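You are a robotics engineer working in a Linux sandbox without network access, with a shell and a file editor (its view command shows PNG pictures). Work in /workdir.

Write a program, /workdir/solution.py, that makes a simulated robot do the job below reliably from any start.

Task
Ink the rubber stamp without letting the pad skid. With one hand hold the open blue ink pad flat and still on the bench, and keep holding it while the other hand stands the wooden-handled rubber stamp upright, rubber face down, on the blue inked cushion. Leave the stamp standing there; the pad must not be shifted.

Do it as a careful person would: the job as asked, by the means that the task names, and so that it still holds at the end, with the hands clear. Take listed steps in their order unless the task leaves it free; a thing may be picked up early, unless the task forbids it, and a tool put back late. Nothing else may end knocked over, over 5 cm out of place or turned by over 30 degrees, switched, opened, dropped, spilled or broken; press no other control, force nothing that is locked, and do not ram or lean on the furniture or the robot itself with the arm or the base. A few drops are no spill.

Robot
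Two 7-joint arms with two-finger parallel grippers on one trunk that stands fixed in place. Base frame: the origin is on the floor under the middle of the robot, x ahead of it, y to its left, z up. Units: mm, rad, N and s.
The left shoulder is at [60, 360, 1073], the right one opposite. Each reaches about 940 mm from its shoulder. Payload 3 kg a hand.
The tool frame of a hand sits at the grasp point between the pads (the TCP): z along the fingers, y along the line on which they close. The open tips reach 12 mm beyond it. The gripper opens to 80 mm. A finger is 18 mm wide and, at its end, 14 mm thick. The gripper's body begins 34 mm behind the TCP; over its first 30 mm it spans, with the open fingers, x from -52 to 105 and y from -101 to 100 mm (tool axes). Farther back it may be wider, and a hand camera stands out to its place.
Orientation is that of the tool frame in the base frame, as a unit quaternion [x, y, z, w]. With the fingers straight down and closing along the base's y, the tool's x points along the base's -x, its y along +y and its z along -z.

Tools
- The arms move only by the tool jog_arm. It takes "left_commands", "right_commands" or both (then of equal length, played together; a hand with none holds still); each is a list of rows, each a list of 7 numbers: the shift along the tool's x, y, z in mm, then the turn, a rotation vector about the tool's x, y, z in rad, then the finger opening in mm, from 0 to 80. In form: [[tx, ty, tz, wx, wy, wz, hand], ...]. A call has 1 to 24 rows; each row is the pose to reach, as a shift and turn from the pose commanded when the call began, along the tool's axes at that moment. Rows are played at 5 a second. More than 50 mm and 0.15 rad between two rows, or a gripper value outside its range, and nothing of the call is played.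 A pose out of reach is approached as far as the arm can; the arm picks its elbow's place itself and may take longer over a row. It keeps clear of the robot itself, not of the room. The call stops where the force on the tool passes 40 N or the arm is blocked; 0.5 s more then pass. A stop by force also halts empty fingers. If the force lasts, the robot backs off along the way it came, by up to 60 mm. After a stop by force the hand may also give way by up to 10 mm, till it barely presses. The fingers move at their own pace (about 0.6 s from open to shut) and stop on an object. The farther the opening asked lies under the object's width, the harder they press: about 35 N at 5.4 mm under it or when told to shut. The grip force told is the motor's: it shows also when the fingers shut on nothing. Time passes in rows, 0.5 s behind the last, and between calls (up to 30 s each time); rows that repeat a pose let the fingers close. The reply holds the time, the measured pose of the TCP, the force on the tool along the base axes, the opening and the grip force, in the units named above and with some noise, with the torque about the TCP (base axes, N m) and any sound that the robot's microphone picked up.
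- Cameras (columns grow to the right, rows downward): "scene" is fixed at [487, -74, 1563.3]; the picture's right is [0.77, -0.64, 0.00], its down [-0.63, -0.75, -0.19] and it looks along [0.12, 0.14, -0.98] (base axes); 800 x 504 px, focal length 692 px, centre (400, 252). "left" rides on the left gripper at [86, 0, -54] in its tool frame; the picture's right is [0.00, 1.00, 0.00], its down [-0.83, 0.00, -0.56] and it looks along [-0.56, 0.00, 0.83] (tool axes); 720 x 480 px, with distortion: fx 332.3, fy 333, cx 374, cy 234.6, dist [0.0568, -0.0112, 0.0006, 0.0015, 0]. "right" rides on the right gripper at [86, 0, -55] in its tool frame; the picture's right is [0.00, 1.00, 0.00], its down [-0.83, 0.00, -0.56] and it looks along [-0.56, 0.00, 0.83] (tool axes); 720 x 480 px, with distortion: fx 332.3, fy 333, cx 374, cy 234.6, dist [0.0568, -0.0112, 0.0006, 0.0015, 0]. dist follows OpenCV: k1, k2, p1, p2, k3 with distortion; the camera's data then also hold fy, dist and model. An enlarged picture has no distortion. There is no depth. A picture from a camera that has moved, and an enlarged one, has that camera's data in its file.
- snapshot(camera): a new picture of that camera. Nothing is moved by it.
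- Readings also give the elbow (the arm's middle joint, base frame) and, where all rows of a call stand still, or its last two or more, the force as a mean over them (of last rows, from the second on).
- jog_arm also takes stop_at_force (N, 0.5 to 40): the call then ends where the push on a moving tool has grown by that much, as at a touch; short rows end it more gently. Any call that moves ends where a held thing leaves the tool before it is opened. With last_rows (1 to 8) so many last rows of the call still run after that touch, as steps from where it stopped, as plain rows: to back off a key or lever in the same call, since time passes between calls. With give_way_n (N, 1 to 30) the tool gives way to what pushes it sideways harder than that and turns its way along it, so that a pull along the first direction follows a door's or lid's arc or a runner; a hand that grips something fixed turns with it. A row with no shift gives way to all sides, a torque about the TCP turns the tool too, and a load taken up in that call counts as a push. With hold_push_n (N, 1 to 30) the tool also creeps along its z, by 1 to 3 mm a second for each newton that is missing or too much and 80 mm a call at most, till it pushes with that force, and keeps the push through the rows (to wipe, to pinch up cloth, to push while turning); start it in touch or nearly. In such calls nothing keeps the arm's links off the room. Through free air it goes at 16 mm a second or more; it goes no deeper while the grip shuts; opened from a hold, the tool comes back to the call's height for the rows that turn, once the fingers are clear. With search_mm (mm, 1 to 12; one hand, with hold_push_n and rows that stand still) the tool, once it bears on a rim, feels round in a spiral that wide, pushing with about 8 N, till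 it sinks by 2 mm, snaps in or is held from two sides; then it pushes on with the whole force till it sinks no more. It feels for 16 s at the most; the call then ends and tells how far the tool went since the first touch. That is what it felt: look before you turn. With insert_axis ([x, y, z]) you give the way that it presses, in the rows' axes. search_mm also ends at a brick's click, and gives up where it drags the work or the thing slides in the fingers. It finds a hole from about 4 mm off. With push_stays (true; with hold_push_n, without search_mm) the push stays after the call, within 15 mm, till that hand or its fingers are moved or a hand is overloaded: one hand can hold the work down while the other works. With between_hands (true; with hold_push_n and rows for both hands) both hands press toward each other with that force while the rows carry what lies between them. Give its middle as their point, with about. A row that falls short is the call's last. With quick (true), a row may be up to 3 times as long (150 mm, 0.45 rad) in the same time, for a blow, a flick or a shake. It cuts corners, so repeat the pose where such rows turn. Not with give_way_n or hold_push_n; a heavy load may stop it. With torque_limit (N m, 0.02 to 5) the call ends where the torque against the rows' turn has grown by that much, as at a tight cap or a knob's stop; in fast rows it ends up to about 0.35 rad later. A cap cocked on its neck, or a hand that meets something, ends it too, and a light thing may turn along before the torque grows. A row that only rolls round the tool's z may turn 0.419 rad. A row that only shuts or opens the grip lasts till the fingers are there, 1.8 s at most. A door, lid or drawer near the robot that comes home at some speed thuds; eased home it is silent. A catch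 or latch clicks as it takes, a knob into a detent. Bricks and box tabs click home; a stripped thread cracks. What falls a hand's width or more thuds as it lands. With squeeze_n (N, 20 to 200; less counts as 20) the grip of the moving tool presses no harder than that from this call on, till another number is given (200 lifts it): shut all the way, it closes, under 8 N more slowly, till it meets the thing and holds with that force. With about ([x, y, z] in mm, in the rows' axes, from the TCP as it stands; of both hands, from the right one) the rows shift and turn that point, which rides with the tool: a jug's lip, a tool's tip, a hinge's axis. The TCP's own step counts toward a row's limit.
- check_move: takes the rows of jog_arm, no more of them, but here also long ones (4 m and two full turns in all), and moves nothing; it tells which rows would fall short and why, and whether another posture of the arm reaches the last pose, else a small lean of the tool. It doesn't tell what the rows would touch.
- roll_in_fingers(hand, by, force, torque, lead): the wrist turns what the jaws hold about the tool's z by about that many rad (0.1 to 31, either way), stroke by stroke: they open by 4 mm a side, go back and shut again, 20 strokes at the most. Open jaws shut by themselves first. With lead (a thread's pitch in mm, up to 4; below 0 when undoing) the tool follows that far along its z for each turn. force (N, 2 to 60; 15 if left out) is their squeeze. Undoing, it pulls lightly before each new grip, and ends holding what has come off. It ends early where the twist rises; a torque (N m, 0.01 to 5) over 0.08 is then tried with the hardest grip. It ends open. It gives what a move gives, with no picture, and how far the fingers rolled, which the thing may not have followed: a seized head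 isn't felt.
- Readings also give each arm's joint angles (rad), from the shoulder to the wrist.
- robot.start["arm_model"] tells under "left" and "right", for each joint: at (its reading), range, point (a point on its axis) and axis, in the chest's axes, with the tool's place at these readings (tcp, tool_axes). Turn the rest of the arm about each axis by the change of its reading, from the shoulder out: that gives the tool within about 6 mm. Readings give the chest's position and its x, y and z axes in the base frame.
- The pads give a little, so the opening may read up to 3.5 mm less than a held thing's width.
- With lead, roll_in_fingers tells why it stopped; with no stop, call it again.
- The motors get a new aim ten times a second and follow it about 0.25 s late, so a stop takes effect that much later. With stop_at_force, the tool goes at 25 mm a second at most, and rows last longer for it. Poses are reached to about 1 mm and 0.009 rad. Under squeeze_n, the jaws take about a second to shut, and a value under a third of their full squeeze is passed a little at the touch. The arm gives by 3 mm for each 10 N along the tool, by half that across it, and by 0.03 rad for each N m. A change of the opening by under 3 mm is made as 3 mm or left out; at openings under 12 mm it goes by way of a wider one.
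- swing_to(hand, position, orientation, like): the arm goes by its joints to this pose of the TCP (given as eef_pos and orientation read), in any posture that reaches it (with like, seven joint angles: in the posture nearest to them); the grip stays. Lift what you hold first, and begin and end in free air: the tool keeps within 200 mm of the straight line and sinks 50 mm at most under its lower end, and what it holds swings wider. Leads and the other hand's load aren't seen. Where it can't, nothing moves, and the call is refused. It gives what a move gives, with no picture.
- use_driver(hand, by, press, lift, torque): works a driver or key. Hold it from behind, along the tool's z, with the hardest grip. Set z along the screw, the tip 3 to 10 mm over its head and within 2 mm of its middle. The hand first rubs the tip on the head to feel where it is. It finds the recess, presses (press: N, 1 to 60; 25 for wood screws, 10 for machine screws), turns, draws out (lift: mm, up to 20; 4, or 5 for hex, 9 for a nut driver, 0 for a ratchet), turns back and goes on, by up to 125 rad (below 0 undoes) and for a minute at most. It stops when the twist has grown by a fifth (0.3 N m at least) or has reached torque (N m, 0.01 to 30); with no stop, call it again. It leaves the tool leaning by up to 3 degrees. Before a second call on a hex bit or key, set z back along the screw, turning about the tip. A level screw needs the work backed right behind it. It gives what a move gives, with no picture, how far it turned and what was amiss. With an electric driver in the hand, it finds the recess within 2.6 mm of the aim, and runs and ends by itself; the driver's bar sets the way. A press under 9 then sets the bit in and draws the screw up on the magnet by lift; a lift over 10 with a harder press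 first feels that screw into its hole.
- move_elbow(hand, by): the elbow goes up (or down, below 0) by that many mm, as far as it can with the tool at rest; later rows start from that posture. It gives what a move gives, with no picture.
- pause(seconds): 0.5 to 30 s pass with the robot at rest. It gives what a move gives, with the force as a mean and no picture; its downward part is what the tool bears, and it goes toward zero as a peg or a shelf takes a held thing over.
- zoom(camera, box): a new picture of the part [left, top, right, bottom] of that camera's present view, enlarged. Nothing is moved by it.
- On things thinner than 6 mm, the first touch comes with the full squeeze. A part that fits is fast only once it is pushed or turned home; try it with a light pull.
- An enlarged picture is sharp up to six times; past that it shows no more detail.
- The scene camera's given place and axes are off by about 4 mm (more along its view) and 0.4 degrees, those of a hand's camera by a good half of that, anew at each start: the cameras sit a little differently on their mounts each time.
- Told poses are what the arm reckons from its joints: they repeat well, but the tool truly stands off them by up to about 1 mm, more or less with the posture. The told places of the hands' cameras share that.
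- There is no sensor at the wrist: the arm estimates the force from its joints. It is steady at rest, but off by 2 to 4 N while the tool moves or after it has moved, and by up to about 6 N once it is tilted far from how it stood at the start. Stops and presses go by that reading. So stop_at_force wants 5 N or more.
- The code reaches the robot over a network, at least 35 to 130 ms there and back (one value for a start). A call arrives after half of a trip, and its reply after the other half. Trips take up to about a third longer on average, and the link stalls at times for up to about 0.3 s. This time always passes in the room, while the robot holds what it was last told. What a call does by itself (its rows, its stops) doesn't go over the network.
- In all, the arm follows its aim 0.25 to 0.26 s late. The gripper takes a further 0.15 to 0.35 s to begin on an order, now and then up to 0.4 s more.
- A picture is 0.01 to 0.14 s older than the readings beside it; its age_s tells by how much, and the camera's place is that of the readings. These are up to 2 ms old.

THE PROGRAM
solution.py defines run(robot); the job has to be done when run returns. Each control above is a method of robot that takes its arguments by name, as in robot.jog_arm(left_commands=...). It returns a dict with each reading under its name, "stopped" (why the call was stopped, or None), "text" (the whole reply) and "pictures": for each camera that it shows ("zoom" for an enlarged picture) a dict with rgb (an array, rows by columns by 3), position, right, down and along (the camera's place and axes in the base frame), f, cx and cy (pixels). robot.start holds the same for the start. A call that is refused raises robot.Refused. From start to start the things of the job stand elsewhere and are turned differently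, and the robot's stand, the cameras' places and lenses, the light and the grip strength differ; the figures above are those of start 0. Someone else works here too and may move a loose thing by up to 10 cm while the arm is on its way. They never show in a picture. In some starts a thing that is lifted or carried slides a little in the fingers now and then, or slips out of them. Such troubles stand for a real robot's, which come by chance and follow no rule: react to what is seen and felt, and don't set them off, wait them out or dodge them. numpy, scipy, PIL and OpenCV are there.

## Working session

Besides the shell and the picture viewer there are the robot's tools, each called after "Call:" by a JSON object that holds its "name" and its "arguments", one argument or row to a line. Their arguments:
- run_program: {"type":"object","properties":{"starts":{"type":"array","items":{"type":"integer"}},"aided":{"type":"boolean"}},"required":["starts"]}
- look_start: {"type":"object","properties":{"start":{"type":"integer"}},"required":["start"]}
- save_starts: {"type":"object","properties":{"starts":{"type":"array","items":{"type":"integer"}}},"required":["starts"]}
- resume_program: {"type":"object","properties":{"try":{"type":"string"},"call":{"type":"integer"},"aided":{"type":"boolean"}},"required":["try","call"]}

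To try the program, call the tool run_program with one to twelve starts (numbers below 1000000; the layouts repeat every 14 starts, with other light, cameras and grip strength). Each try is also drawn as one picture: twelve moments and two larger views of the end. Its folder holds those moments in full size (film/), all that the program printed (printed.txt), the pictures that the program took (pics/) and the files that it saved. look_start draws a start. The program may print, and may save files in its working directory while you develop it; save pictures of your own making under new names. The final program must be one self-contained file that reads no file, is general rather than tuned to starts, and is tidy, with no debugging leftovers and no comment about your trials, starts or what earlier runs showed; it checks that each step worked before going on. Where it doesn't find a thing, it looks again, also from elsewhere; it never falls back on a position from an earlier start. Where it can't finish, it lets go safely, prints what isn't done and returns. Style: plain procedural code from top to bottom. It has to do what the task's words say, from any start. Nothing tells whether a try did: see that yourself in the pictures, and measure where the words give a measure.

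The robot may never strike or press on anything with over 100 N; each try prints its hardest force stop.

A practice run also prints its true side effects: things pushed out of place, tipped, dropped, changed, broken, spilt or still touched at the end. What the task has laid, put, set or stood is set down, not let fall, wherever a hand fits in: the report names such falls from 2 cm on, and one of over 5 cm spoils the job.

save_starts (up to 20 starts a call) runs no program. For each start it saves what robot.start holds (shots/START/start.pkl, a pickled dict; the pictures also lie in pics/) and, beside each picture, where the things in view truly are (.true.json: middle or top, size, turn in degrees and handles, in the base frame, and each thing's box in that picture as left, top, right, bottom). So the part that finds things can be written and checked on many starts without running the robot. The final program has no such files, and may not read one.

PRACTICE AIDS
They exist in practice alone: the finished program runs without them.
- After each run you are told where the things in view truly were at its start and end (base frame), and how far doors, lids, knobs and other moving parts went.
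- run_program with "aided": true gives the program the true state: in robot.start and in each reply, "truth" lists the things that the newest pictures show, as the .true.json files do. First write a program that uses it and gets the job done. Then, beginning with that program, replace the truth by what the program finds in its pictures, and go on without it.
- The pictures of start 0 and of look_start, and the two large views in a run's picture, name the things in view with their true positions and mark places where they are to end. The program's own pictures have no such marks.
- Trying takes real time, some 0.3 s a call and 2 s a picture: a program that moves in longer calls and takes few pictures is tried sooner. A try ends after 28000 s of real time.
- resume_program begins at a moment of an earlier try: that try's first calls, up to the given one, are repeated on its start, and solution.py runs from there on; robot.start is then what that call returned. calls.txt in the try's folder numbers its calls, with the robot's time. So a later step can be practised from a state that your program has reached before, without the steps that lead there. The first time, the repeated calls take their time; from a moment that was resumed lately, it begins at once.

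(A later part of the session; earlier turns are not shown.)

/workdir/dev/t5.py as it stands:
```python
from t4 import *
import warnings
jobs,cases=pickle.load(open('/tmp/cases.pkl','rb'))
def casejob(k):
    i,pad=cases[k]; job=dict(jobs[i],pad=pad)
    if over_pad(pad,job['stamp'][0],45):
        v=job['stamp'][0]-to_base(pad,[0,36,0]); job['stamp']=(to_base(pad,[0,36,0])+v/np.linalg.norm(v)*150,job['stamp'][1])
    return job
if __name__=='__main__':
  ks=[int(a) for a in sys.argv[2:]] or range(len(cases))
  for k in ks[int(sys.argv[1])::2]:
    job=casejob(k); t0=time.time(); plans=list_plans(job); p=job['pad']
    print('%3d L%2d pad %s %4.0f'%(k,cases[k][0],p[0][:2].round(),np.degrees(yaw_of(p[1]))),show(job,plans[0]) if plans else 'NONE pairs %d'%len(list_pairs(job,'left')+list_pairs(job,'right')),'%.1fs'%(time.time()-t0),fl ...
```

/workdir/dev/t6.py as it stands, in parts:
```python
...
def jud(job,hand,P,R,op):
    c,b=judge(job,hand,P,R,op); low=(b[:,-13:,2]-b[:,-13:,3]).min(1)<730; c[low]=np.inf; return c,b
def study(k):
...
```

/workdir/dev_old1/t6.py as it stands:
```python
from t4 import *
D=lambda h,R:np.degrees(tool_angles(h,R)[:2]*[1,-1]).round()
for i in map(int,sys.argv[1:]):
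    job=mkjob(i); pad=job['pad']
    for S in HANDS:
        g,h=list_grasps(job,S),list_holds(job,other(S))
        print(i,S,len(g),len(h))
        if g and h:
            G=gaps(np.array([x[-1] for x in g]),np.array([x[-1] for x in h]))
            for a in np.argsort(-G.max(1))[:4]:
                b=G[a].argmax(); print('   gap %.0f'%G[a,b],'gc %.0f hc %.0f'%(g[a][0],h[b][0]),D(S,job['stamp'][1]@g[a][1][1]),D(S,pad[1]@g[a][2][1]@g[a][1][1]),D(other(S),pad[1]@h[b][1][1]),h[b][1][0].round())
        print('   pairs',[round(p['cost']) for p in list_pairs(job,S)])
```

```bash
cd /workdir && sed -i 's/low=(b\[:,-13:,2\]-b\[:,-13:,3\]).min(1)<730/low=np.where(b[...,3]>45,b[...,2]-b[...,3],999).min(1)<730/' dev/t6.py && export OMP_NUM_THREADS=1 OPENBLAS_NUM_THREADS=1; python3 dev/t6.py 0 > /tmp/a.txt & python3 dev/t6.py 1 > /tmp/b.txt; wait; cat /tmp/a.txt /tmp/b.txt
```

```text
20 pad [788.  10.] -94 base/lid 129 sroll/lid 117 steep/lid 120 base/hroll 104 base/tray 73 all/lid 127 all/hroll 116 all/tray 71
       ('all', 'lid') l set [ 21  11 -20] -10,0 c19 hold [-112  -38    0] at 36,55 c50 gap 10
       ('all', 'tray') r set [123  38 -20] 10,6 c34 hold [-56  22   0] at -41,-20 c22 gap 20
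23 pad [817.   2.] -93 base/lid inf sroll/lid inf steep/lid inf base/hroll 163 base/tray 77 all/lid inf all/hroll 165 all/tray 75
       ('all', 'lid') l set [-90  33   0] 0,0 c52 hold [214 -40   0] at 36,55 c89 gap -27
       ('all', 'tray') l set [-109   41   20] -10,6 c54 hold [53 25  0] at 41,-20 c5 gap 20
28 pad [807. -29.] -81 base/lid inf sroll/lid inf steep/lid inf base/hroll 171 base/tray 56 all/lid inf all/hroll 161 all/tray 77
       ('all', 'lid') l set [ 52 -21 -20] -10,0 c54 hold [171 -33   0] at 36,55 c47 gap -51
       ('all', 'tray') l set [-71  27   0] -10,-6 c20 hold [98 24  0] at 41,-20 c7 gap 12
38 pad [ 740. -145.] -70 base/lid 62 sroll/lid 61 steep/lid 66 base/hroll 40 base/tray 39 all/lid 55 all/hroll 39 all/tray 43
       ('all', 'lid') l set [-54  37   0] -10,0 c19 hold [108  24   0] at 36,55 c20 gap 19
       ('all', 'tray') r set [131  26 -10] 10,0 c16 hold [-40  26   0] at -41,-20 c5 gap 17
57 pad [890. -12.] 115 base/lid inf sroll/lid inf steep/lid inf base/hroll inf base/tray inf all/lid inf all/hroll inf all/tray inf
       ('all', 'lid') l set [  9  34 -20] 10,6 c97 hold [190 -25   0] at 0,55 c11 gap -68
       ('all', 'tray') l set [ 17  37 -20] 10,6 c90 hold [159  -8   0] at 36,89 c33 gap -73
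66 pad [ 761. -108.] 71 base/lid 23 sroll/lid 19 steep/lid 27 base/hroll 18 base/tray 28 all/lid 20 all/hroll 20 all/tray 22
       ('all', 'lid') r set [141  16   0] 0,0 c2 hold [-77  20   0] at 36,72 c10 gap 27
       ('all', 'tray') r set [131  19   0] -10,0 c11 hold [-86  13   0] at 36,72 c2 gap 26
82 pad [913. -25.] 23 base/lid inf sroll/lid inf steep/lid inf base/hroll inf base/tray inf all/lid inf all/hroll inf all/tray inf
       ('all', 'lid') 
       ('all', 'tray') 
86 pad [905.  25.] 6 base/lid inf sroll/lid inf steep/lid inf base/hroll inf base/tray inf all/lid inf all/hroll inf all/tray inf
       ('all', 'lid') 
       ('all', 'tray') l set [113 -62 -20] -10,0 c100 hold [220 -38   0] at -41,-20 c79 gap -41
104 pad [780. 141.] -79 base/lid 87 sroll/lid 91 steep/lid 87 base/hroll 70 base/tray 64 all/lid 91 all/hroll 82 all/tray 60
       ('all', 'lid') r set [57 48 10] 10,-6 c46 hold [-88  17   0] at -36,55 c31 gap 21
       ('all', 'tray') l set [-86  24 -10] -10,0 c20 hold [50 26  0] at 41,-20 c7 gap 15
126 pad [ 900. -132.] 98 base/lid inf sroll/lid 161 steep/lid inf base/hroll 176 base/tray inf all/lid 161 all/hroll 150 all/tray 180
       ('all', 'lid') r set [ 95  41 -20] -10,0 c71 hold [-193  -42    0] at 36,89 c53 gap 14
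       ('all', 'tray') r set [ 91  32 -20] -10,6 c45 hold [-193  -42    0] at 36,89 c53 gap 5
129 pad [888. -65.] 94 base/lid inf sroll/lid 135 steep/lid 143 base/hroll 192 base/tray inf all/lid 125 all/hroll 100 all/tray 125
       ('all', 'lid') r set [14 33 20] -10,0 c42 hold [-35  25   0] at 36,89 c10 gap 7
       ('all', 'tray') r set [ 96  33 -20] -10,6 c62 hold [-63  27   0] at 36,89 c19 gap 13
22 pad [813. -46.] -91 base/lid 210 sroll/lid 200 steep/lid 224 base/hroll 89 base/tray 93 all/lid 188 all/hroll 113 all/tray 96
       ('all', 'lid') l set [-86  20  20] -10,-6 c25 hold [-114  -35    0] at 36,55 c81 gap 5
       ('all', 'tray') l set [ 69 -40 -20] -10,0 c65 hold [62 23  0] at 41,-20 c5 gap 16
25 pad [ 808. -115.] -80 base/lid inf sroll/lid 196 steep/lid 230 base/hroll 131 base/tray 60 all/lid 225 all/hroll 137 all/tray 79
       ('all', 'lid') l set [-106   47   20] -10,-6 c79 hold [-111  -40    0] at 36,55 c62 gap 5
       ('all', 'tray') r set [128  19 -10] 10,-6 c19 hold [-42  24   0] at -41,-20 c7 gap 11
33 pad [ 765. -154.] -55 base/lid 69 sroll/lid 76 steep/lid 69 base/hroll 48 base/tray 65 all/lid 74 all/hroll 47 all/tray 67
       ('all', 'lid') r set [110   7   0] 10,-6 c15 hold [-47  26   0] at -36,55 c32 gap 16
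       ('all', 'tray') r set [-14 -27  20] 10,0 c34 hold [-37  27   0] at -41,-20 c5 gap 16
55 pad [ 857. -121.] 117 base/lid 135 sroll/lid 104 steep/lid 122 base/hroll 113 base/tray 130 all/lid 106 all/hroll 83 all/tray 83
       ('all', 'lid') r set [28 34 20] -10,0 c25 hold [-40  26   0] at 36,89 c20 gap 9
       ('all', 'tray') r set [28 21 20] 0,0 c17 hold [-40  26   0] at 36,89 c20 gap 12
62 pad [801. -80.] 90 base/lid 24 sroll/lid 19 steep/lid 23 base/hroll 32 base/tray 24 all/lid 21 all/hroll 23 all/tray 25
       ('all', 'lid') r set [121  23 -10] -10,0 c15 hold [-76  27   0] at 36,72 c6 gap 38
       ('all', 'tray') r set [109  19 -10] -10,0 c15 hold [-71  25   0] at 36,89 c10 gap 39
81 pad [924. -60.] 31 base/lid inf sroll/lid inf steep/lid inf base/hroll inf base/tray inf all/lid 235 all/hroll 235 all/tray 235
       ('all', 'lid') r set [22 49 10] -10,6 c82 hold [-212  -42    0] at 0,89 c85 gap 8
       ('all', 'tray') r set [22 49 10] -10,6 c82 hold [-212  -42    0] at 0,89 c85 gap 8
84 pad [928. -74.] 24 base/lid inf sroll/lid 242 steep/lid inf base/hroll inf base/tray inf all/lid 242 all/hroll 242 all/tray 242
       ('all', 'lid') r set [ 63  50 -20] -10,0 c83 hold [-221  -40    0] at -36,89 c76 gap 5
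       ('all', 'tray') r set [ 63  50 -20] -10,0 c83 hold [-221  -40    0] at -36,89 c76 gap 5
101 pad [713. 241.] -92 base/lid 122 sroll/lid 105 steep/lid 144 base/hroll 133 base/tray 42 all/lid 101 all/hroll 99 all/tray 54
       ('all', 'lid') r set [-16  48  20] 10,0 c53 hold [-175    8    0] at 36,72 c10 gap 14
       ('all', 'tray') l set [-139   33   20] -10,6 c31 hold [59 27  0] at 41,-20 c8 gap 20
120 pad [ 907. -129.] 78 base/lid 151 sroll/lid 114 steep/lid 151 base/hroll 118 base/tray 151 all/lid 117 all/hroll 110 all/tray 132
       ('all', 'lid') r set [ 84  40 -20] -10,6 c47 hold [-212  -42    0] at 36,89 c51 gap 18
       ('all', 'tray') r set [ 89  43 -20] 0,0 c65 hold [-212  -42    0] at 36,89 c51 gap 20
127 pad [882. -41.] 85 base/lid 120 sroll/lid 97 steep/lid 116 base/hroll 102 base/tray 120 all/lid 83 all/hroll 81 all/tray 127
       ('all', 'lid') r set [184 -27 -20] -10,0 c41 hold [-30  27   0] at 36,89 c16 gap 16
       ('all', 'tray') r set [ 93  23 -20] -10,0 c57 hold [-35  23   0] at 36,89 c29 gap 13
88 pad [889. -36.] 8 base/lid 75 sroll/lid 75 steep/lid 75 base/hroll 65 base/tray 75 all/lid 82 all/hroll 63 all/tray 80
       ('all', 'lid') r set [48 47  0] 0,0 c46 hold [-57  26   0] at -36,89 c20 gap 19
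       ('all', 'tray') r set [43 42 10] -10,-6 c57 hold [-49  26   0] at -36,89 c12 gap 24
```

```bash
cd /workdir; ls; ls dev; cat dev/p1_see.py
```

```text
dev
dev_old1
pics
runs
shots
solution.py
start0
base.py
build.sh
cases.py
common.py
dbg.py
mk.sh
mont.py
p1_see.py
p2_arm.py
p3_plan.py
p4_run.py
sol.py
stats.py
t2.py
t3.py
t4.py
t5.py
t6.py
t7.py
t_see.py
"""Hold the open ink pad down with one hand and stand the rubber stamp on its cushion with the other.

Lengths are in mm, angles in rad, forces in N. A pose is a pair (position, rotation matrix).
"""
import cv2
import numpy as np
from scipy import ndimage
from scipy.optimize import minimize
from scipy.spatial import cKDTree
from scipy.spatial.distance import cdist
from scipy.spatial.transform import Rotation

UP = np.array([0.0, 0.0, 1.0])
HANDS = ("left", "right")
CIRCLE = np.radians(np.arange(0, 360, 15))

# The pad's frame lies on the bench under the cushion's middle: x along the hinge, y toward the lid.
CUSHION_HALF = np.array([50.6, 31.5])
CUSHION_TOP = 14.0
PAD_HALF = np.array([55.0, 72.0])
LID_MIDDLE = 72.0
LID_FLOOR = 4.0
CUSHION_SHAPE = [np.array([[*CUSHION_HALF * (i, j), CUSHION_TOP] for i in (-1, 1) for j in (-1, 1)])]

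# The stamp's frame lies in the middle of its rubber face: x along the block, z up the handle.
KNOB = np.array([0.0, 0.0, 62.0])
KNOB_WIDTH = 32.0
BLOCK = np.array([[x * i, y * j, z] for i in (-1, 1) for j in (-1, 1) for x, y, z in
                  [(29, 14, 0), (31, 14.5, 4), (29.5, 16, 4), (31, 14.5, 16), (29.5, 16, 16), (29.5, 14.5, 18)]])
NECK, PEAR = (np.array([[r * np.cos(a), r * np.sin(a), z] for z, r in profile
                        for a in np.arange(16) * np.pi / 8])
              for profile in ([(17, 8.8), (35, 7.5)],
                              [(35, 7.5), (54, 15), (61, 16), (67, 15.2), (72, 12.7), (76, 8), (78, 2)]))
STAMP_SHAPE = [BLOCK, NECK, PEAR]

CELL = 5.0
GRID_X, GRID_Y = np.arange(300, 1200, CELL), np.arange(-750, 750, CELL)


# ---------------------------------------------------------------- geometry

def turn(axis, angle):
    return Rotation.from_euler(axis, angle).as_matrix()


def yaw_of(rot):
    return np.arctan2(rot[1, 0], rot[0, 0])


def tilt_of(rot):
    return np.arccos(np.clip(rot[2, 2], -1, 1))


def angle_between(a, b):
    return Rotation.from_matrix(a.T @ b).magnitude()


def to_base(pose, points):
    return pose[0] + np.asarray(points) @ pose[1].T


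def to_local(pose, points):
    return (np.asarray(points) - pose[0]) @ pose[1]


def compose(a, b):
    return to_base(a, b[0]), a[1] @ b[1]


def inverse(pose):
    return -pose[0] @ pose[1], pose[1].T


def shifted(pose, by):
    return pose[0] + by, pose[1]


# ---------------------------------------------------------------- seeing

def ramp(value, low, high):
    return np.clip((value - low) / (high - low), 0, 1)


def read_view(picture, robot_balls):
    """A picture with maps of how wooden, ink blue, bench green and grey each pixel is, and if the robot hides it."""
    r, g, b = cv2.split(cv2.GaussianBlur(picture["rgb"].astype(np.float32), (0, 0), 0.7))
    total = r + g + b + 30
    wood = ramp((r - (g + b) / 2) / total, 0.02, 0.08)
    blue = ramp((b - g) / total, 0.05, 0.085)
    green = ramp((g - r) / total, 0.01, 0.04) * (1 - blue)
    grey = (1 - wood) * (1 - blue) * (1 - green)
    blue *= ramp((b - g) / (cv2.dilate(b - g, np.ones((7, 7))).clip(1)), 0.2, 0.7)

    rows, columns = np.mgrid[2:r.shape[0]:4, 2:r.shape[1]:4]
    sight = rays(picture, np.dstack([columns, rows]))
    centres, radii = robot_balls[:, :3] - picture["position"], 1.1 * robot_balls[:, 3] + 1
    tangents = np.sum(centres ** 2, 1) - radii ** 2
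    ahead = tangents > 45 ** 2
    hidden = sight @ centres[ahead].T > np.outer(np.linalg.norm(sight, axis=1), np.sqrt(tangents[ahead]))
    clear = cv2.resize(np.float32(~hidden.any(1)).reshape(rows.shape), r.shape[::-1])
    clear[[0, -1]] = clear[:, [0, -1]] = 0
    return dict(picture, wood=wood, blue=blue, green=green, grey=grey, clear=clear)


def project(view, points):
    """Pixels of points in the base frame; what lies behind the camera lands far off the picture."""
    ray = np.asarray(points) - view["position"]
    depth = np.maximum(ray @ view["along"], 1e-3)
    x, y = np.clip(ray @ view["right"] / depth, -2, 2), np.clip(ray @ view["down"] / depth, -2, 2)
    k1, k2, p1, p2, k3 = view.get("dist", np.zeros(5))
    r2 = x * x + y * y
    gain = 1 + r2 * (k1 + r2 * (k2 + r2 * k3))
    x, y = (x * gain + 2 * p1 * x * y + p2 * (r2 + 2 * x * x),
            y * gain + 2 * p2 * x * y + p1 * (r2 + 2 * y * y))
    return np.stack([view["f"] * x + view["cx"], view.get("fy", view["f"]) * y + view["cy"]], -1)


def rays(view, pixels):
    lens = np.array([[view["f"], 0, view["cx"]], [0, view.get("fy", view["f"]), view["cy"]], [0, 0, 1]])
    flat = cv2.undistortPoints(np.asarray(pixels, float).reshape(-1, 1, 2), lens,
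                               np.asarray(view.get("dist", np.zeros(5)), float))[:, 0]
    return view["along"] + flat @ np.array([view["right"], view["down"]])


def sample(view, image, points):
    """The image's values where the points show, nan outside the picture."""
    u, v = np.moveaxis(project(view, points), -1, 0)
    return ndimage.map_coordinates(image, [v, u], order=1, cval=np.nan)


def fit_shape(view, colour, shape, pose, free, about=np.zeros(3), size=110, must_show=1.0):
    """Move a shape's outline onto the patch of a colour, starting at pose.

    free holds the first search step for x, y, z and for turns about the base's axes (0: fixed).
    Returns the pose and its contrast: 1 where all inside has the colour and nothing around has.
    Hidden parts don't count against it, as long as the share must_show is in sight.
    """
    points, cuts = np.vstack(shape) - about, np.cumsum([len(part) for part in shape])[:-1]
    pivot, free = to_base(pose, about), np.array(free, float)
    pixels = project(view, to_base(pose, points + about))
    scale = size / max(np.ptp(pixels, axis=0).max(), 1)
    corner = (pixels.min(0) + pixels.max(0)) / 2 - size / scale
    warp = np.column_stack([scale * np.eye(2), -scale * corner])
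    tint, clear, wood = (cv2.warpAffine(view[key], warp, (2 * size, 2 * size)) for key in (colour, "clear", "wood"))
    patch = np.dstack([tint, np.maximum(tint, clear * (1 - wood))])
    brush = cv2.getStructuringElement(cv2.MORPH_ELLIPSE, (size // 14 * 2 + 1,) * 2)

    def posed(steps):
        change = np.zeros(6)
        change[free > 0] = steps * free[free > 0]
        return pivot + change[:3], Rotation.from_rotvec(change[3:]).as_matrix() @ pose[1]

    def contrast(steps):
        mask = np.zeros(tint.shape, np.uint8)
        for part in np.split((project(view, to_base(posed(steps), points)) - corner) * scale, cuts):
            cv2.fillConvexPoly(mask, cv2.convexHull(np.int32(part * 16)), 1, cv2.LINE_8, 4)
        within, around = cv2.mean(patch, mask), cv2.mean(patch, cv2.dilate(mask, brush) - mask)
        return within[0] / max(within[1], must_show) - around[0] / max(around[1], must_show)

    steps = np.zeros(np.count_nonzero(free))
    for reach in (1.0, -0.4) if len(steps) else ():
        simplex = np.vstack([steps, steps + reach * np.eye(len(steps))])
        steps = minimize(lambda s: 0.003 * s @ s - contrast(s), steps, method="Nelder-Mead", options=dict(
            initial_simplex=simplex, xatol=0.04, fatol=0.002, maxfev=60 * len(steps))).x
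    position, rot = posed(steps)
    return (position - rot @ about, rot), contrast(steps)


def lid_greyness(view, pad):
    spots = [[x, LID_MIDDLE + y, LID_FLOOR] for x in range(-45, 46, 9) for y in range(-10, 27, 6)]
    return np.nan_to_num(sample(view, view["grey"], to_base(pad, spots)), nan=0.5).mean()


def find_pad(view, bench):
    """The pad's pose from its blue cushion and the grey lid beside it, or None.

    While the bench's height is None, the cushion has to show whole: its size then tells its distance.
    """
    patches = cv2.morphologyEx(np.uint8(view["blue"] > 0.5), cv2.MORPH_OPEN, np.ones((3, 3)))
    best, best_contrast = None, 0.7
    for outline in cv2.findContours(patches, cv2.RETR_EXTERNAL, cv2.CHAIN_APPROX_SIMPLE)[0]:
        sight, cut_off = rays(view, outline), view["clear"][outline[..., 1], outline[..., 0]].min() < 0.5
        if cv2.contourArea(outline) < 250 or sight[:, 2].max() > -0.15 or (cut_off and bench is None):
            continue
        middle, sides, angle = cv2.minAreaRect(np.float32(sight[:, :2] / -sight[:, 2:]))
        drop = np.sqrt(4 * CUSHION_HALF.prod() / (sides[0] * sides[1]))
        if bench is not None:
            drop = view["position"][2] - bench - CUSHION_TOP
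        guess = (view["position"] + drop * np.array([*middle, -1]) - CUSHION_TOP * UP,
                 turn("z", np.radians(angle + (90 if sides[1] > sides[0] else 0))))
        pad, contrast = fit_shape(view, "blue", CUSHION_SHAPE, guess, [3, 3, 6, 0, 0, 0.05], size=200,
                                  must_show=1.0 if bench is None else 0.6)
        flipped = pad[0], pad[1] @ turn("z", np.pi)
        lead = lid_greyness(view, pad) - lid_greyness(view, flipped)
        if contrast > best_contrast and abs(lead) > 0.25:
            best, best_contrast = (pad if lead > 0 else flipped), contrast
    return best


def grid(heights):
    """Points over the whole reach of the arms, by x, y and height."""
    return np.stack(np.meshgrid(GRID_X, GRID_Y, heights, indexing="ij"), -1)


def grid_value(table, points):
    points = np.asarray(points)
    index = [(points[..., 0] - GRID_X[0]) / CELL, (points[..., 1] - GRID_Y[0]) / CELL]
    return ndimage.map_coordinates(table, np.reshape(index, (2, -1)), order=1).reshape(points.shape[:-1])


def map_bench(views, bench):
    """For each cell of the grid, how far it lies inside the bench top, and inside its bare green parts."""
    cells = grid([bench])[:, :, 0]
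    green = np.any([sample(view, view["green"], cells) > 0.9 for view in views], 0)
    labels, count = ndimage.label(ndimage.binary_opening(green, np.ones((5, 5))))
    top = np.zeros(green.shape, np.uint8)
    if count:
        largest = labels == 1 + np.argmax(np.bincount(labels.ravel())[1:])
        cv2.fillConvexPoly(top, cv2.convexHull(cv2.findNonZero(np.uint8(largest))), 1)
    inside = ndimage.distance_transform_edt(top) - ndimage.distance_transform_edt(1 - top)
    return CELL * inside, CELL * ndimage.distance_transform_edt(green & (top > 0))


def match_stamp(view, stamp):
    return fit_shape(view, "wood", STAMP_SHAPE, stamp, [6, 6, 0, 0, 0, 0.25], KNOB / 2, size=70)


def list_stamps(view, bench, inside):
    """Poses in which the stamp, standing or lying, fits a wooden patch on the bench."""
    cells = grid([bench + 15])[:, :, 0]
    wood = np.nan_to_num(sample(view, view["wood"], cells)) * (inside > 0)
    spot = ndimage.gaussian_filter(wood, 13 / CELL) - ndimage.gaussian_filter(wood, 45 / CELL)
    peaks = (spot == ndimage.maximum_filter(spot, 11)) & (spot > 0.25)
    standing = [(0.0, turn("z", yaw)) for yaw in CIRCLE[:12:2]]
    lying = [[(lift, turn("z", yaw) @ fallen) for yaw in CIRCLE[::2]]
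             for lift, fallen in ((16.0, turn("x", np.pi / 2)), (30.0, turn("y", 1.84)))]
    matches = []
    for cell in cells[peaks][np.argsort(-spot[peaks])[:6]]:
        sight = cell - view["position"]
        for ways in (standing, *lying):
            guesses = []
            for lift, rot in ways:
                middle = rot @ [0, 0, 26]
                place = cell + sight * (bench + lift + middle[2] - cell[2]) / sight[2] - middle
                guesses.append(fit_shape(view, "wood", STAMP_SHAPE, (place, rot), np.zeros(6), size=60))
            matches.append(match_stamp(view, max(guesses, key=lambda match: match[1])[0]))
    return [stamp for stamp, contrast in matches if contrast > 0.74]


def find_stamp(views, bench, inside):
    """The stamp's pose that all views together bear out best, or None."""
    return max((stamp for view in views for stamp in list_stamps(view, bench, inside)), default=None,
               key=lambda stamp: sum(match_stamp(view, stamp)[1] ** 5 for view in views))
```

```bash
cd /workdir; cat dev/p2_arm.py dev/p3_plan.py
```

```text
# ---------------------------------------------------------------- the arms' shape and reach

FINGERS_DOWN = np.diag([-1.0, 1.0, -1.0])
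YAW_FROM = {"left": np.radians(-245), "right": np.radians(-115)}

# Balls (x, y, z, radius) that wrap the right hand and one shut finger, in the tool frame. The left is mirrored.
HAND_BALLS = np.array(
    [[0, y, -54, 26] for y in range(-80, 81, 20)]
    + [[0, y, -84, 32 - abs(y) / 13] for y in range(-81, 82, 27)]
    + [[-39, y, z, 17] for y in (-11, 11) for z in (-55, -75)]
    + [[95, 0, -65, 24], [68, 0, -78, 13], [46, 0, -87, 13]]
    + [[0, -70, -130, 29], [0, -45, -132, 32], [0, 60, -110, 17], [0, 88, -106, 19]]
    + [[0, 0, z, 48] for z in (-135, -165, -200, -235)], float)
FINGER_BALLS = np.array([[0, 7, 3, 13], [0, 13, -13, 14], [0, 19, -27, 15]], float)
ARM_RADII = np.array([58, 62, 60, 56, 56, 68, 70, 72, 75], float)


def tool_rot(yaw, pitch):
    """Fingers down, turned by yaw; a positive pitch leans the hand back over its camera."""
    return Rotation.from_euler("ZY", np.stack(np.broadcast_arrays(yaw, -pitch), -1)).as_matrix() @ FINGERS_DOWN


def tool_angles(hand, rot):
    """Yaw, -pitch and roll of a tool; the yaw is counted within the span that this wrist can turn."""
    angles = Rotation.from_matrix(rot @ FINGERS_DOWN).as_euler("ZYX")
    angles[..., 0] = YAW_FROM[hand] + (angles[..., 0] - YAW_FROM[hand]) % (2 * np.pi)
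    return angles


def between(hand, start, end, shares):
    """Poses on the straight way from start to end, turning the way round that the wrist can."""
    shares = np.asarray(shares, float)[:, None]
    first, last = tool_angles(hand, start[1]), tool_angles(hand, end[1])
    rots = Rotation.from_euler("ZYX", first + shares * (last - first)).as_matrix() @ FINGERS_DOWN
    return start[0] + shares * (end[0] - start[0]), rots


def read_arm(start, hand):
    model = {key: np.array(value, float) for key, value in start["arm_model"][hand].items()}
    chest, axes = np.array(start["chest position"]), np.array(start["chest axes"])
    return dict(hand=hand, at=model["at"], range=model["range"], axis=model["axis"] @ axes,
                point=chest + model["point"] @ axes, tcp=chest + model["tcp"] @ axes,
                tool=(model["tool_axes"] @ axes).T)


def forward(arm, joints):
    """For rows of joint angles: the tool's positions and rotations, and each joint's point and axis."""
    rot, shift = np.tile(np.eye(3), (len(joints), 1, 1)), np.zeros((len(joints), 3))
    points, axes = [], []
    for point, axis, change in zip(arm["point"], arm["axis"], (joints - arm["at"]).T):
        points.append(rot @ point + shift)
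        axes.append(rot @ axis)
        rot = rot @ Rotation.from_rotvec(change[:, None] * axis).as_matrix()
        shift = points[-1] - rot @ point
    return rot @ arm["tcp"] + shift, rot @ arm["tool"], np.stack(points, 1), np.stack(axes, 1)


def solve_arm(arm, positions, rots):
    """Joint angles for tool poses, and a cost that grows near the arm's limits (inf: out of reach)."""
    low, high = arm["range"].T + [[0.12], [-0.12]]
    low[3] = 0.62
    sight = positions - arm["point"][0]
    bearing = np.arctan2(sight[:, 1], sight[:, 0])
    joints = np.tile([0, 0.8, 0, 1.6, 0, 0.7, 0], (len(positions), 1))
    joints[:, 0] = bearing * np.sign(arm["axis"][0, 2])
    joints[:, 6] = (tool_angles(arm["hand"], rots)[:, 0] - bearing) * np.sign(-arm["axis"][0, 2])
    for _ in range(22):
        joints = joints.clip(low, high)
        position, rot, points, axes = forward(arm, joints)
        error = np.hstack([(positions - position) / 300,
                           Rotation.from_matrix(rots @ rot.transpose(0, 2, 1)).as_rotvec()])
        rates = np.concatenate([np.cross(axes, position[:, None] - points) / 300, axes], 2)
        pull = (rates @ error[..., None])[..., 0]
        rates[((joints <= low) & (pull < 0)) | ((joints >= high) & (pull > 0))] = 0
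        step = (rates @ np.linalg.solve(rates.transpose(0, 2, 1) @ rates + 0.003 * np.eye(6), error[..., None]))[..., 0]
        joints = joints + step / np.maximum(1, np.abs(step).max(1, keepdims=True) / 0.4)
    joints = joints.clip(low, high)
    room = np.minimum(joints - low, high - joints)
    cost = 25 * ((0.35 - room).clip(0) / 0.35).sum(1) + 3 * np.abs(joints[:, 2])
    return joints, np.where(np.linalg.norm(error, axis=1) < 0.006, cost, np.inf)


def arm_balls(arm, joints, opening):
    """Balls that wrap the hand, wrist and forearm at rows of joint angles."""
    position, rot, points, axes = forward(arm, joints)
    mirror, finger = np.sign(arm["axis"][0, 2]), FINGER_BALLS + [0, opening / 2, 0, 0]
    hand = np.vstack([HAND_BALLS * [1, mirror, 1, 1], finger, finger * [1, -1, 1, 1]])
    elbow, wrist, side = points[:, 3], points[:, 4], axes[:, 5] * mirror
    back = axes[:, 4] * np.sign(np.sum(axes[:, 4] * (elbow - wrist), 1, keepdims=True))
    links = [(wrist + position - 207 * rot[:, :, 2]) / 2, wrist, wrist + 72 * side,
             *(wrist + 72 * side + length * back for length in (70, 140)),
             *(wrist + length * back for length in (210, 280)), (wrist + 300 * back + elbow) / 2, elbow]
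    centres = np.hstack([position[:, None] + hand[:, :3] @ rot.transpose(0, 2, 1), np.stack(links, 1)])
    radii = np.broadcast_to(np.concatenate([hand[:, 3], ARM_RADII]), centres.shape[:2])
    return np.dstack([centres, radii])


def gaps(these, those):
    """The least distance between each set of balls in these and each set in those."""
    flat = those.reshape(-1, 4)
    return np.array([(cdist(balls[:, :3], flat[:, :3]) - balls[:, 3:] - flat[:, 3]).min(0)
                     .reshape(len(those), -1).min(1) for balls in these])


def stamp_balls(stamp):
    spots = [[-18, 0, 9], [0, 0, 9], [18, 0, 9], [0, 0, 36], KNOB]
    return np.column_stack([to_base(stamp, spots), [21, 18, 21, 12, 17]])[None]


def map_clutter(views, bench, inside, pad, stamp):
    """Points where other things may stand: no camera sees the bench or the floor through them."""
    heights = np.arange(12, 260, 16.0)
    cells = grid(bench + heights)[::2, ::2]
    taken, free = np.zeros(cells.shape[:3], bool), np.zeros(cells.shape[:3], bool)
    for view in views:
        sight = cells - view["position"]
        landing = cells + sight * (bench - cells[..., 2:]) / sight[..., 2:].clip(None, -1)
        shows = sample(view, view["clear"], cells) > 0.99
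        doubt = np.ones((2 * int(0.007 * view["f"]) + 1,) * 2)
        green = sample(view, cv2.erode(view["green"], doubt), cells) > 0.3
        floor = (grid_value(inside, landing) < 10) & (landing[..., 0] < cells[..., 0])
        free |= shows & (green | floor & (sample(view, view["wood"], cells) > 0.5))
        taken |= shows & (sample(view, view["green"], cells) < 0.3)
    taken &= ~free & (inside[::2, ::2, None] > 20)
    taken &= np.any(np.abs(to_local(pad, cells)[..., :2] - [0, LID_MIDDLE / 2]) > [75, 92], -1)
    taken &= np.linalg.norm(cells[..., :2] - to_base(stamp, KNOB / 2)[:2], axis=-1) > 60
    for level in np.flatnonzero(heights > 85):
        taken[..., level] &= ndimage.binary_dilation(
            ndimage.binary_erosion(taken[..., level - 1] & taken[..., level], np.ones((5, 5))), np.ones((5, 5)))
    return cells[taken]



# ---------------------------------------------------------------- planning

CARRY_HEIGHT = 30.0
TRAVEL_HEIGHT = 125.0
RELEASE_OPENING = 56.0
PARK = {"left": (np.array([430.0, 450.0, 1050.0]), FINGERS_DOWN),
        "right": (np.array([430.0, -450.0, 1050.0]), FINGERS_DOWN)}
HAND_CORNERS = np.array([[x, y * side, z] for side in (-1, 1) for x, y, z in
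                         [(20, 101, -34), (-20, 101, -34), (-52, 21, -44), (100, 14, -48), (114, 14, -67)]], float)

# All grasps of the knob that are considered, as poses of the tool in the stamp's frame.
GRASP_YAWS, GRASP_LEANS = (angles.ravel() for angles in np.meshgrid(
    CIRCLE, np.radians([-45, -35, -22, -10, 0, 10, 20, 30, 38, 45])))
GRASP_ROTS = tool_rot(GRASP_YAWS, GRASP_LEANS)
GRASP_PLACES = KNOB - 1.5 * UP - 3 * GRASP_ROTS[:, :, 2]


def other(hand):
    return HANDS[hand == "left"]


def tool_pose(job, hand):
    return np.array(job["now"][hand + "_eef_pos"]), Rotation.from_quat(job["now"][hand + "_orientation"]).as_matrix()


def over_pad(pad, points, margin):
    return np.all(np.abs(to_local(pad, points)[..., :2] - [0, LID_MIDDLE / 2]) < PAD_HALF + margin, -1)


def judge(job, hand, positions, rots, opening):
    """The cost of each tool pose (reach, limits, other things, the bench) and the arm's balls there."""
    joints, cost = solve_arm(job["arms"][hand], positions, rots)
    balls = arm_balls(job["arms"][hand], joints, opening)
    room = (job["clutter"].query(balls[..., :3], distance_upper_bound=110)[0] - balls[..., 3]).min(1)
    tips = np.array([[x, side * (opening / 2 + 14), 12] for x in (-9, 9) for side in (-1, 1)])
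    for corners, over_bench, over_the_pad in ((HAND_CORNERS, 15, 24), (tips, 1, 17 if opening else 1)):
        corners = positions[:, None] + corners @ rots.transpose(0, 2, 1)
        lowest = job["bench"] + np.where(over_pad(job["pad"], corners, 5), over_the_pad, over_bench)
        cost[np.any(corners[..., 2] < lowest, 1)] = np.inf
    return cost + (25 - room).clip(0) + 4 * (5 - room).clip(0), balls


def judge_way(job, hand, poses, opening):
    legs = [between(hand, a, b, np.linspace(0, 1, 7)) for a, b in zip(poses, poses[1:])]
    cost, balls = judge(job, hand, *map(np.concatenate, zip(*legs)), opening)
    return cost.max(), balls


def gap_cost(gap):
    return np.where(gap < 4, np.inf, (35 - gap).clip(0) + 4 * (18 - gap).clip(0))


def trail_cost(job, places):
    """The cost of carrying the stamp to places on the bench, by the length and by what stands near the way."""
    start = job["stamp"][0]
    room = job["clutter"].query(np.linspace(start + CARRY_HEIGHT * UP, places, 12))[0].min(0)
    return 2 * (45 - room).clip(0) + 0.04 * np.linalg.norm(places - start, axis=-1)


def cheapest(options, count):
    return sorted((option for option in options if np.isfinite(option[0])), key=lambda option: option[0])[:count]


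def approach(pick):
    return [shifted(pick, TRAVEL_HEIGHT * UP), shifted(pick, 30 * UP - 35 * pick[1][:, 2])]


def leaving(pose, aside):
    """The way of the open hand off the knob, and then out from beside the other hand."""
    backed = shifted(pose, -42 * pose[1][:, 2])
    return [backed, shifted(backed, 0.3 * aside + 25 * UP), shifted(backed, aside + 70 * UP)]


def judge_picks(job, hand):
    """The cost of each grasp of the stamp where it is; of a stamp in the hand, only its present grasp counts."""
    if job["carrier"]:
        return np.where(np.all(GRASP_ROTS == job["grasp"][1], (1, 2)) & (hand == job["carrier"]), 0, np.inf)
    rots = job["stamp"][1] @ GRASP_ROTS
    cost = judge(job, hand, to_base(job["stamp"], GRASP_PLACES), rots, 80)[0]
    return cost + 2 * np.abs(tool_angles(hand, rots)[:, 0]) + 25 * GRASP_LEANS ** 2


def judge_fetch(job, hand, grasp):
    """The cost of the hand's way to the stamp, with the other hand parked."""
    if job["carrier"]:
        return 0.0
    pick = compose(job["stamp"], grasp)
    cost, balls = judge_way(job, hand, [tool_pose(job, hand), *approach(pick), pick], 80)
    return 0.5 * cost + gap_cost(gaps(job["parked"][other(hand)], balls).min() - 10)


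def list_grasps(job, hand):
    """Ways to take the stamp by its knob and stand it on the cushion: cost, grasp, goal and the arm's balls."""
    pad, pick_costs = job["pad"], judge_picks(job, hand)
    pick_yaws, set_yaws = (tool_angles(hand, pose[1] @ GRASP_ROTS)[:, 0] for pose in (job["stamp"], pad))
    options = []
    for along in (-10, 0, 10):
        middle = np.array([along, 0, CUSHION_TOP])
        set_costs, balls = judge(job, hand, to_base(pad, middle + GRASP_PLACES), pad[1] @ GRASP_ROTS, RELEASE_OPENING)
        for i in np.flatnonzero(np.isfinite(set_costs)):
            twists = GRASP_YAWS[i] - GRASP_YAWS
            askew = np.abs(np.sin(twists))
            costs = pick_costs + 4 * np.abs(pick_yaws - set_yaws[i]) + 70 * askew
            costs[(askew > 0.3) | (GRASP_LEANS != GRASP_LEANS[i])] = np.inf
            k = costs.argmin()
            options.append((costs[k] + set_costs[i] + 0.8 * abs(along), (GRASP_PLACES[k], GRASP_ROTS[k]),
                            (middle, turn("z", twists[k])), balls[i]))
    return cheapest(options, 160)


def list_holds(job, hand):
    """Ways to press both fingertips on the pad's open lid: cost, hold and the arm's balls."""
    pad = job["pad"]
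    xs, ys, yaws, leans = (values.ravel() for values in np.meshgrid(
        [-33, 0, 33], LID_MIDDLE + np.array([-12, 0, 14]), CIRCLE, np.radians([-40, -32, -20, -8, 4, 15, 24])))
    spots = np.column_stack([xs, ys, LID_FLOOR + 7 * np.abs(np.sin(leans))])
    rots = tool_rot(yaws, leans)
    places = spots - 12 * rots[:, :, 2]
    cost, balls = judge(job, hand, to_base(pad, places), pad[1] @ rots, 0)
    cost += 25 * leans ** 2 + 2 * np.abs(tool_angles(hand, pad[1] @ rots)[:, 0]) + 0.1 * np.hypot(xs, ys - LID_MIDDLE)
    cost += 8 * (8 - grid_value(job["inside"], to_base(pad, spots))).clip(0)
    cost += gap_cost(gaps(stamp_balls(shifted(pad, CUSHION_TOP * UP)), balls)[0] - 5)
    return cheapest(zip(cost, zip(places, rots), balls), 450)


def list_pairs(job, stamper):
    """The best grasps and holds such that both hands fit side by side at the pad."""
    grasps, holds = list_grasps(job, stamper), list_holds(job, other(stamper))
    if not grasps or not holds:
        return []
    costs = gap_cost(gaps(np.array([grasp[-1] for grasp in grasps]), np.array([hold[-1] for hold in holds])))
    costs += np.add.outer([grasp[0] for grasp in grasps], [hold[0] for hold in holds])
    return [dict(cost=costs[i, j], stamper=stamper, holder=other(stamper),
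                 grasp=grasps[i][1], goal=grasps[i][2], hold=holds[j][1])
            for i in np.argsort(costs.min(1))[:8] for j in np.argsort(costs[i])[:5:4] if np.isfinite(costs[i, j])]


def add_ways(job, plan):
    """Choose where the stamp waits beside the pad while the other hand comes, and add the cost of all ways."""
    stamper, holder, pad = plan["stamper"], plan["holder"], job["pad"]
    hold, goal = compose(pad, plan["hold"]), compose(pad, plan["goal"])
    lifted, down = shifted(compose(job["stamp"], plan["grasp"]), CARRY_HEIGHT * UP), compose(goal, plan["grasp"])
    over = shifted(down, (CARRY_HEIGHT - CUSHION_TOP) * UP)
    come_cost, come = judge_way(job, holder, [PARK[holder], shifted(hold, TRAVEL_HEIGHT * UP), hold], 0)
    common = plan["cost"] + 0.5 * come_cost + judge_fetch(job, stamper, plan["grasp"])
    best = dict(plan, cost=np.inf)
    for angle, distance in ((angle, distance) for angle in CIRCLE[::2] for distance in (120, 170)):
        aside = distance * np.array([np.cos(angle), np.sin(angle), 0])
        foot = goal[0] + aside
        if over_pad(pad, foot, 45) or grid_value(job["inside"], foot) < 40 or not np.isfinite(common):
            continue
        carry_cost, carry = judge_way(job, stamper, [lifted, shifted(over, aside), over], KNOB_WIDTH)
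        leave_cost, leave = judge_way(job, stamper, [down, *leaving(down, aside), PARK[stamper]], RELEASE_OPENING)
        cost = (common + 0.5 * max(carry_cost, leave_cost) + trail_cost(job, foot) + 0.04 * distance
                + gap_cost(min(gaps(carry[7:8], come).min(), gaps(job["parked"][holder], carry).min()) - 10)
                + 0.5 * gap_cost(min(gaps(come[-1:], carry[7:]).min(), gaps(come[-1:], leave).min())))
        if cost < best["cost"]:
            best = dict(plan, cost=cost, aside=aside)
    return best


def list_plans(job):
    plans = []
    for pair in sorted(list_pairs(job, "left") + list_pairs(job, "right"), key=lambda pair: pair["cost"]):
        if len(plans) >= 5 and pair["cost"] + 15 > min(plan["cost"] for plan in plans):
            break
        plans.append(add_ways(job, pair))
    return sorted((plan for plan in plans if np.isfinite(plan["cost"])), key=lambda plan: plan["cost"])


def list_restands(job):
    """Ways to stand the stamp on a bare place that both hands reach: cost, hand, grasp and the stamp's new pose."""
    spots = grid([job["bench"]])[::6, ::6, 0][job["bare"][::6, ::6] > 48]
    spot_costs = trail_cost(job, spots) + 100 * over_pad(job["pad"], spots, 70)
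    for hand in HANDS:
        spot_costs += 0.5 * judge(job, hand, spots + KNOB, np.tile(FINGERS_DOWN, (len(spots), 1, 1)), 80)[0].clip(0, 90)
    which, yaws = (values.ravel() for values in np.meshgrid(np.argsort(spot_costs)[:12], CIRCLE))
    turns, options = turn("z", yaws[:, None]), []
    for hand in HANDS:
        for pick_cost, place, rot in cheapest(zip(judge_picks(job, hand), GRASP_PLACES, GRASP_ROTS), 5):
            lifted = shifted(compose(job["stamp"], (place, rot)), CARRY_HEIGHT * UP)
            costs = judge(job, hand, spots[which] + turns @ place, turns @ rot, RELEASE_OPENING)[0] + spot_costs[which]
            costs += 4 * np.abs(tool_angles(hand, turns @ rot)[:, 0] - tool_angles(hand, lifted[1])[0])
            goal = spots[which[costs.argmin()]], turns[costs.argmin()]
            carry_cost = judge_way(job, hand, [lifted, shifted(compose(goal, (place, rot)), CARRY_HEIGHT * UP)], 0)[0]
            options.append((pick_cost + costs.min() + 0.5 * carry_cost + judge_fetch(job, hand, (place, rot)),
                            hand, (place, rot), goal))
    return cheapest(options, 5)
```

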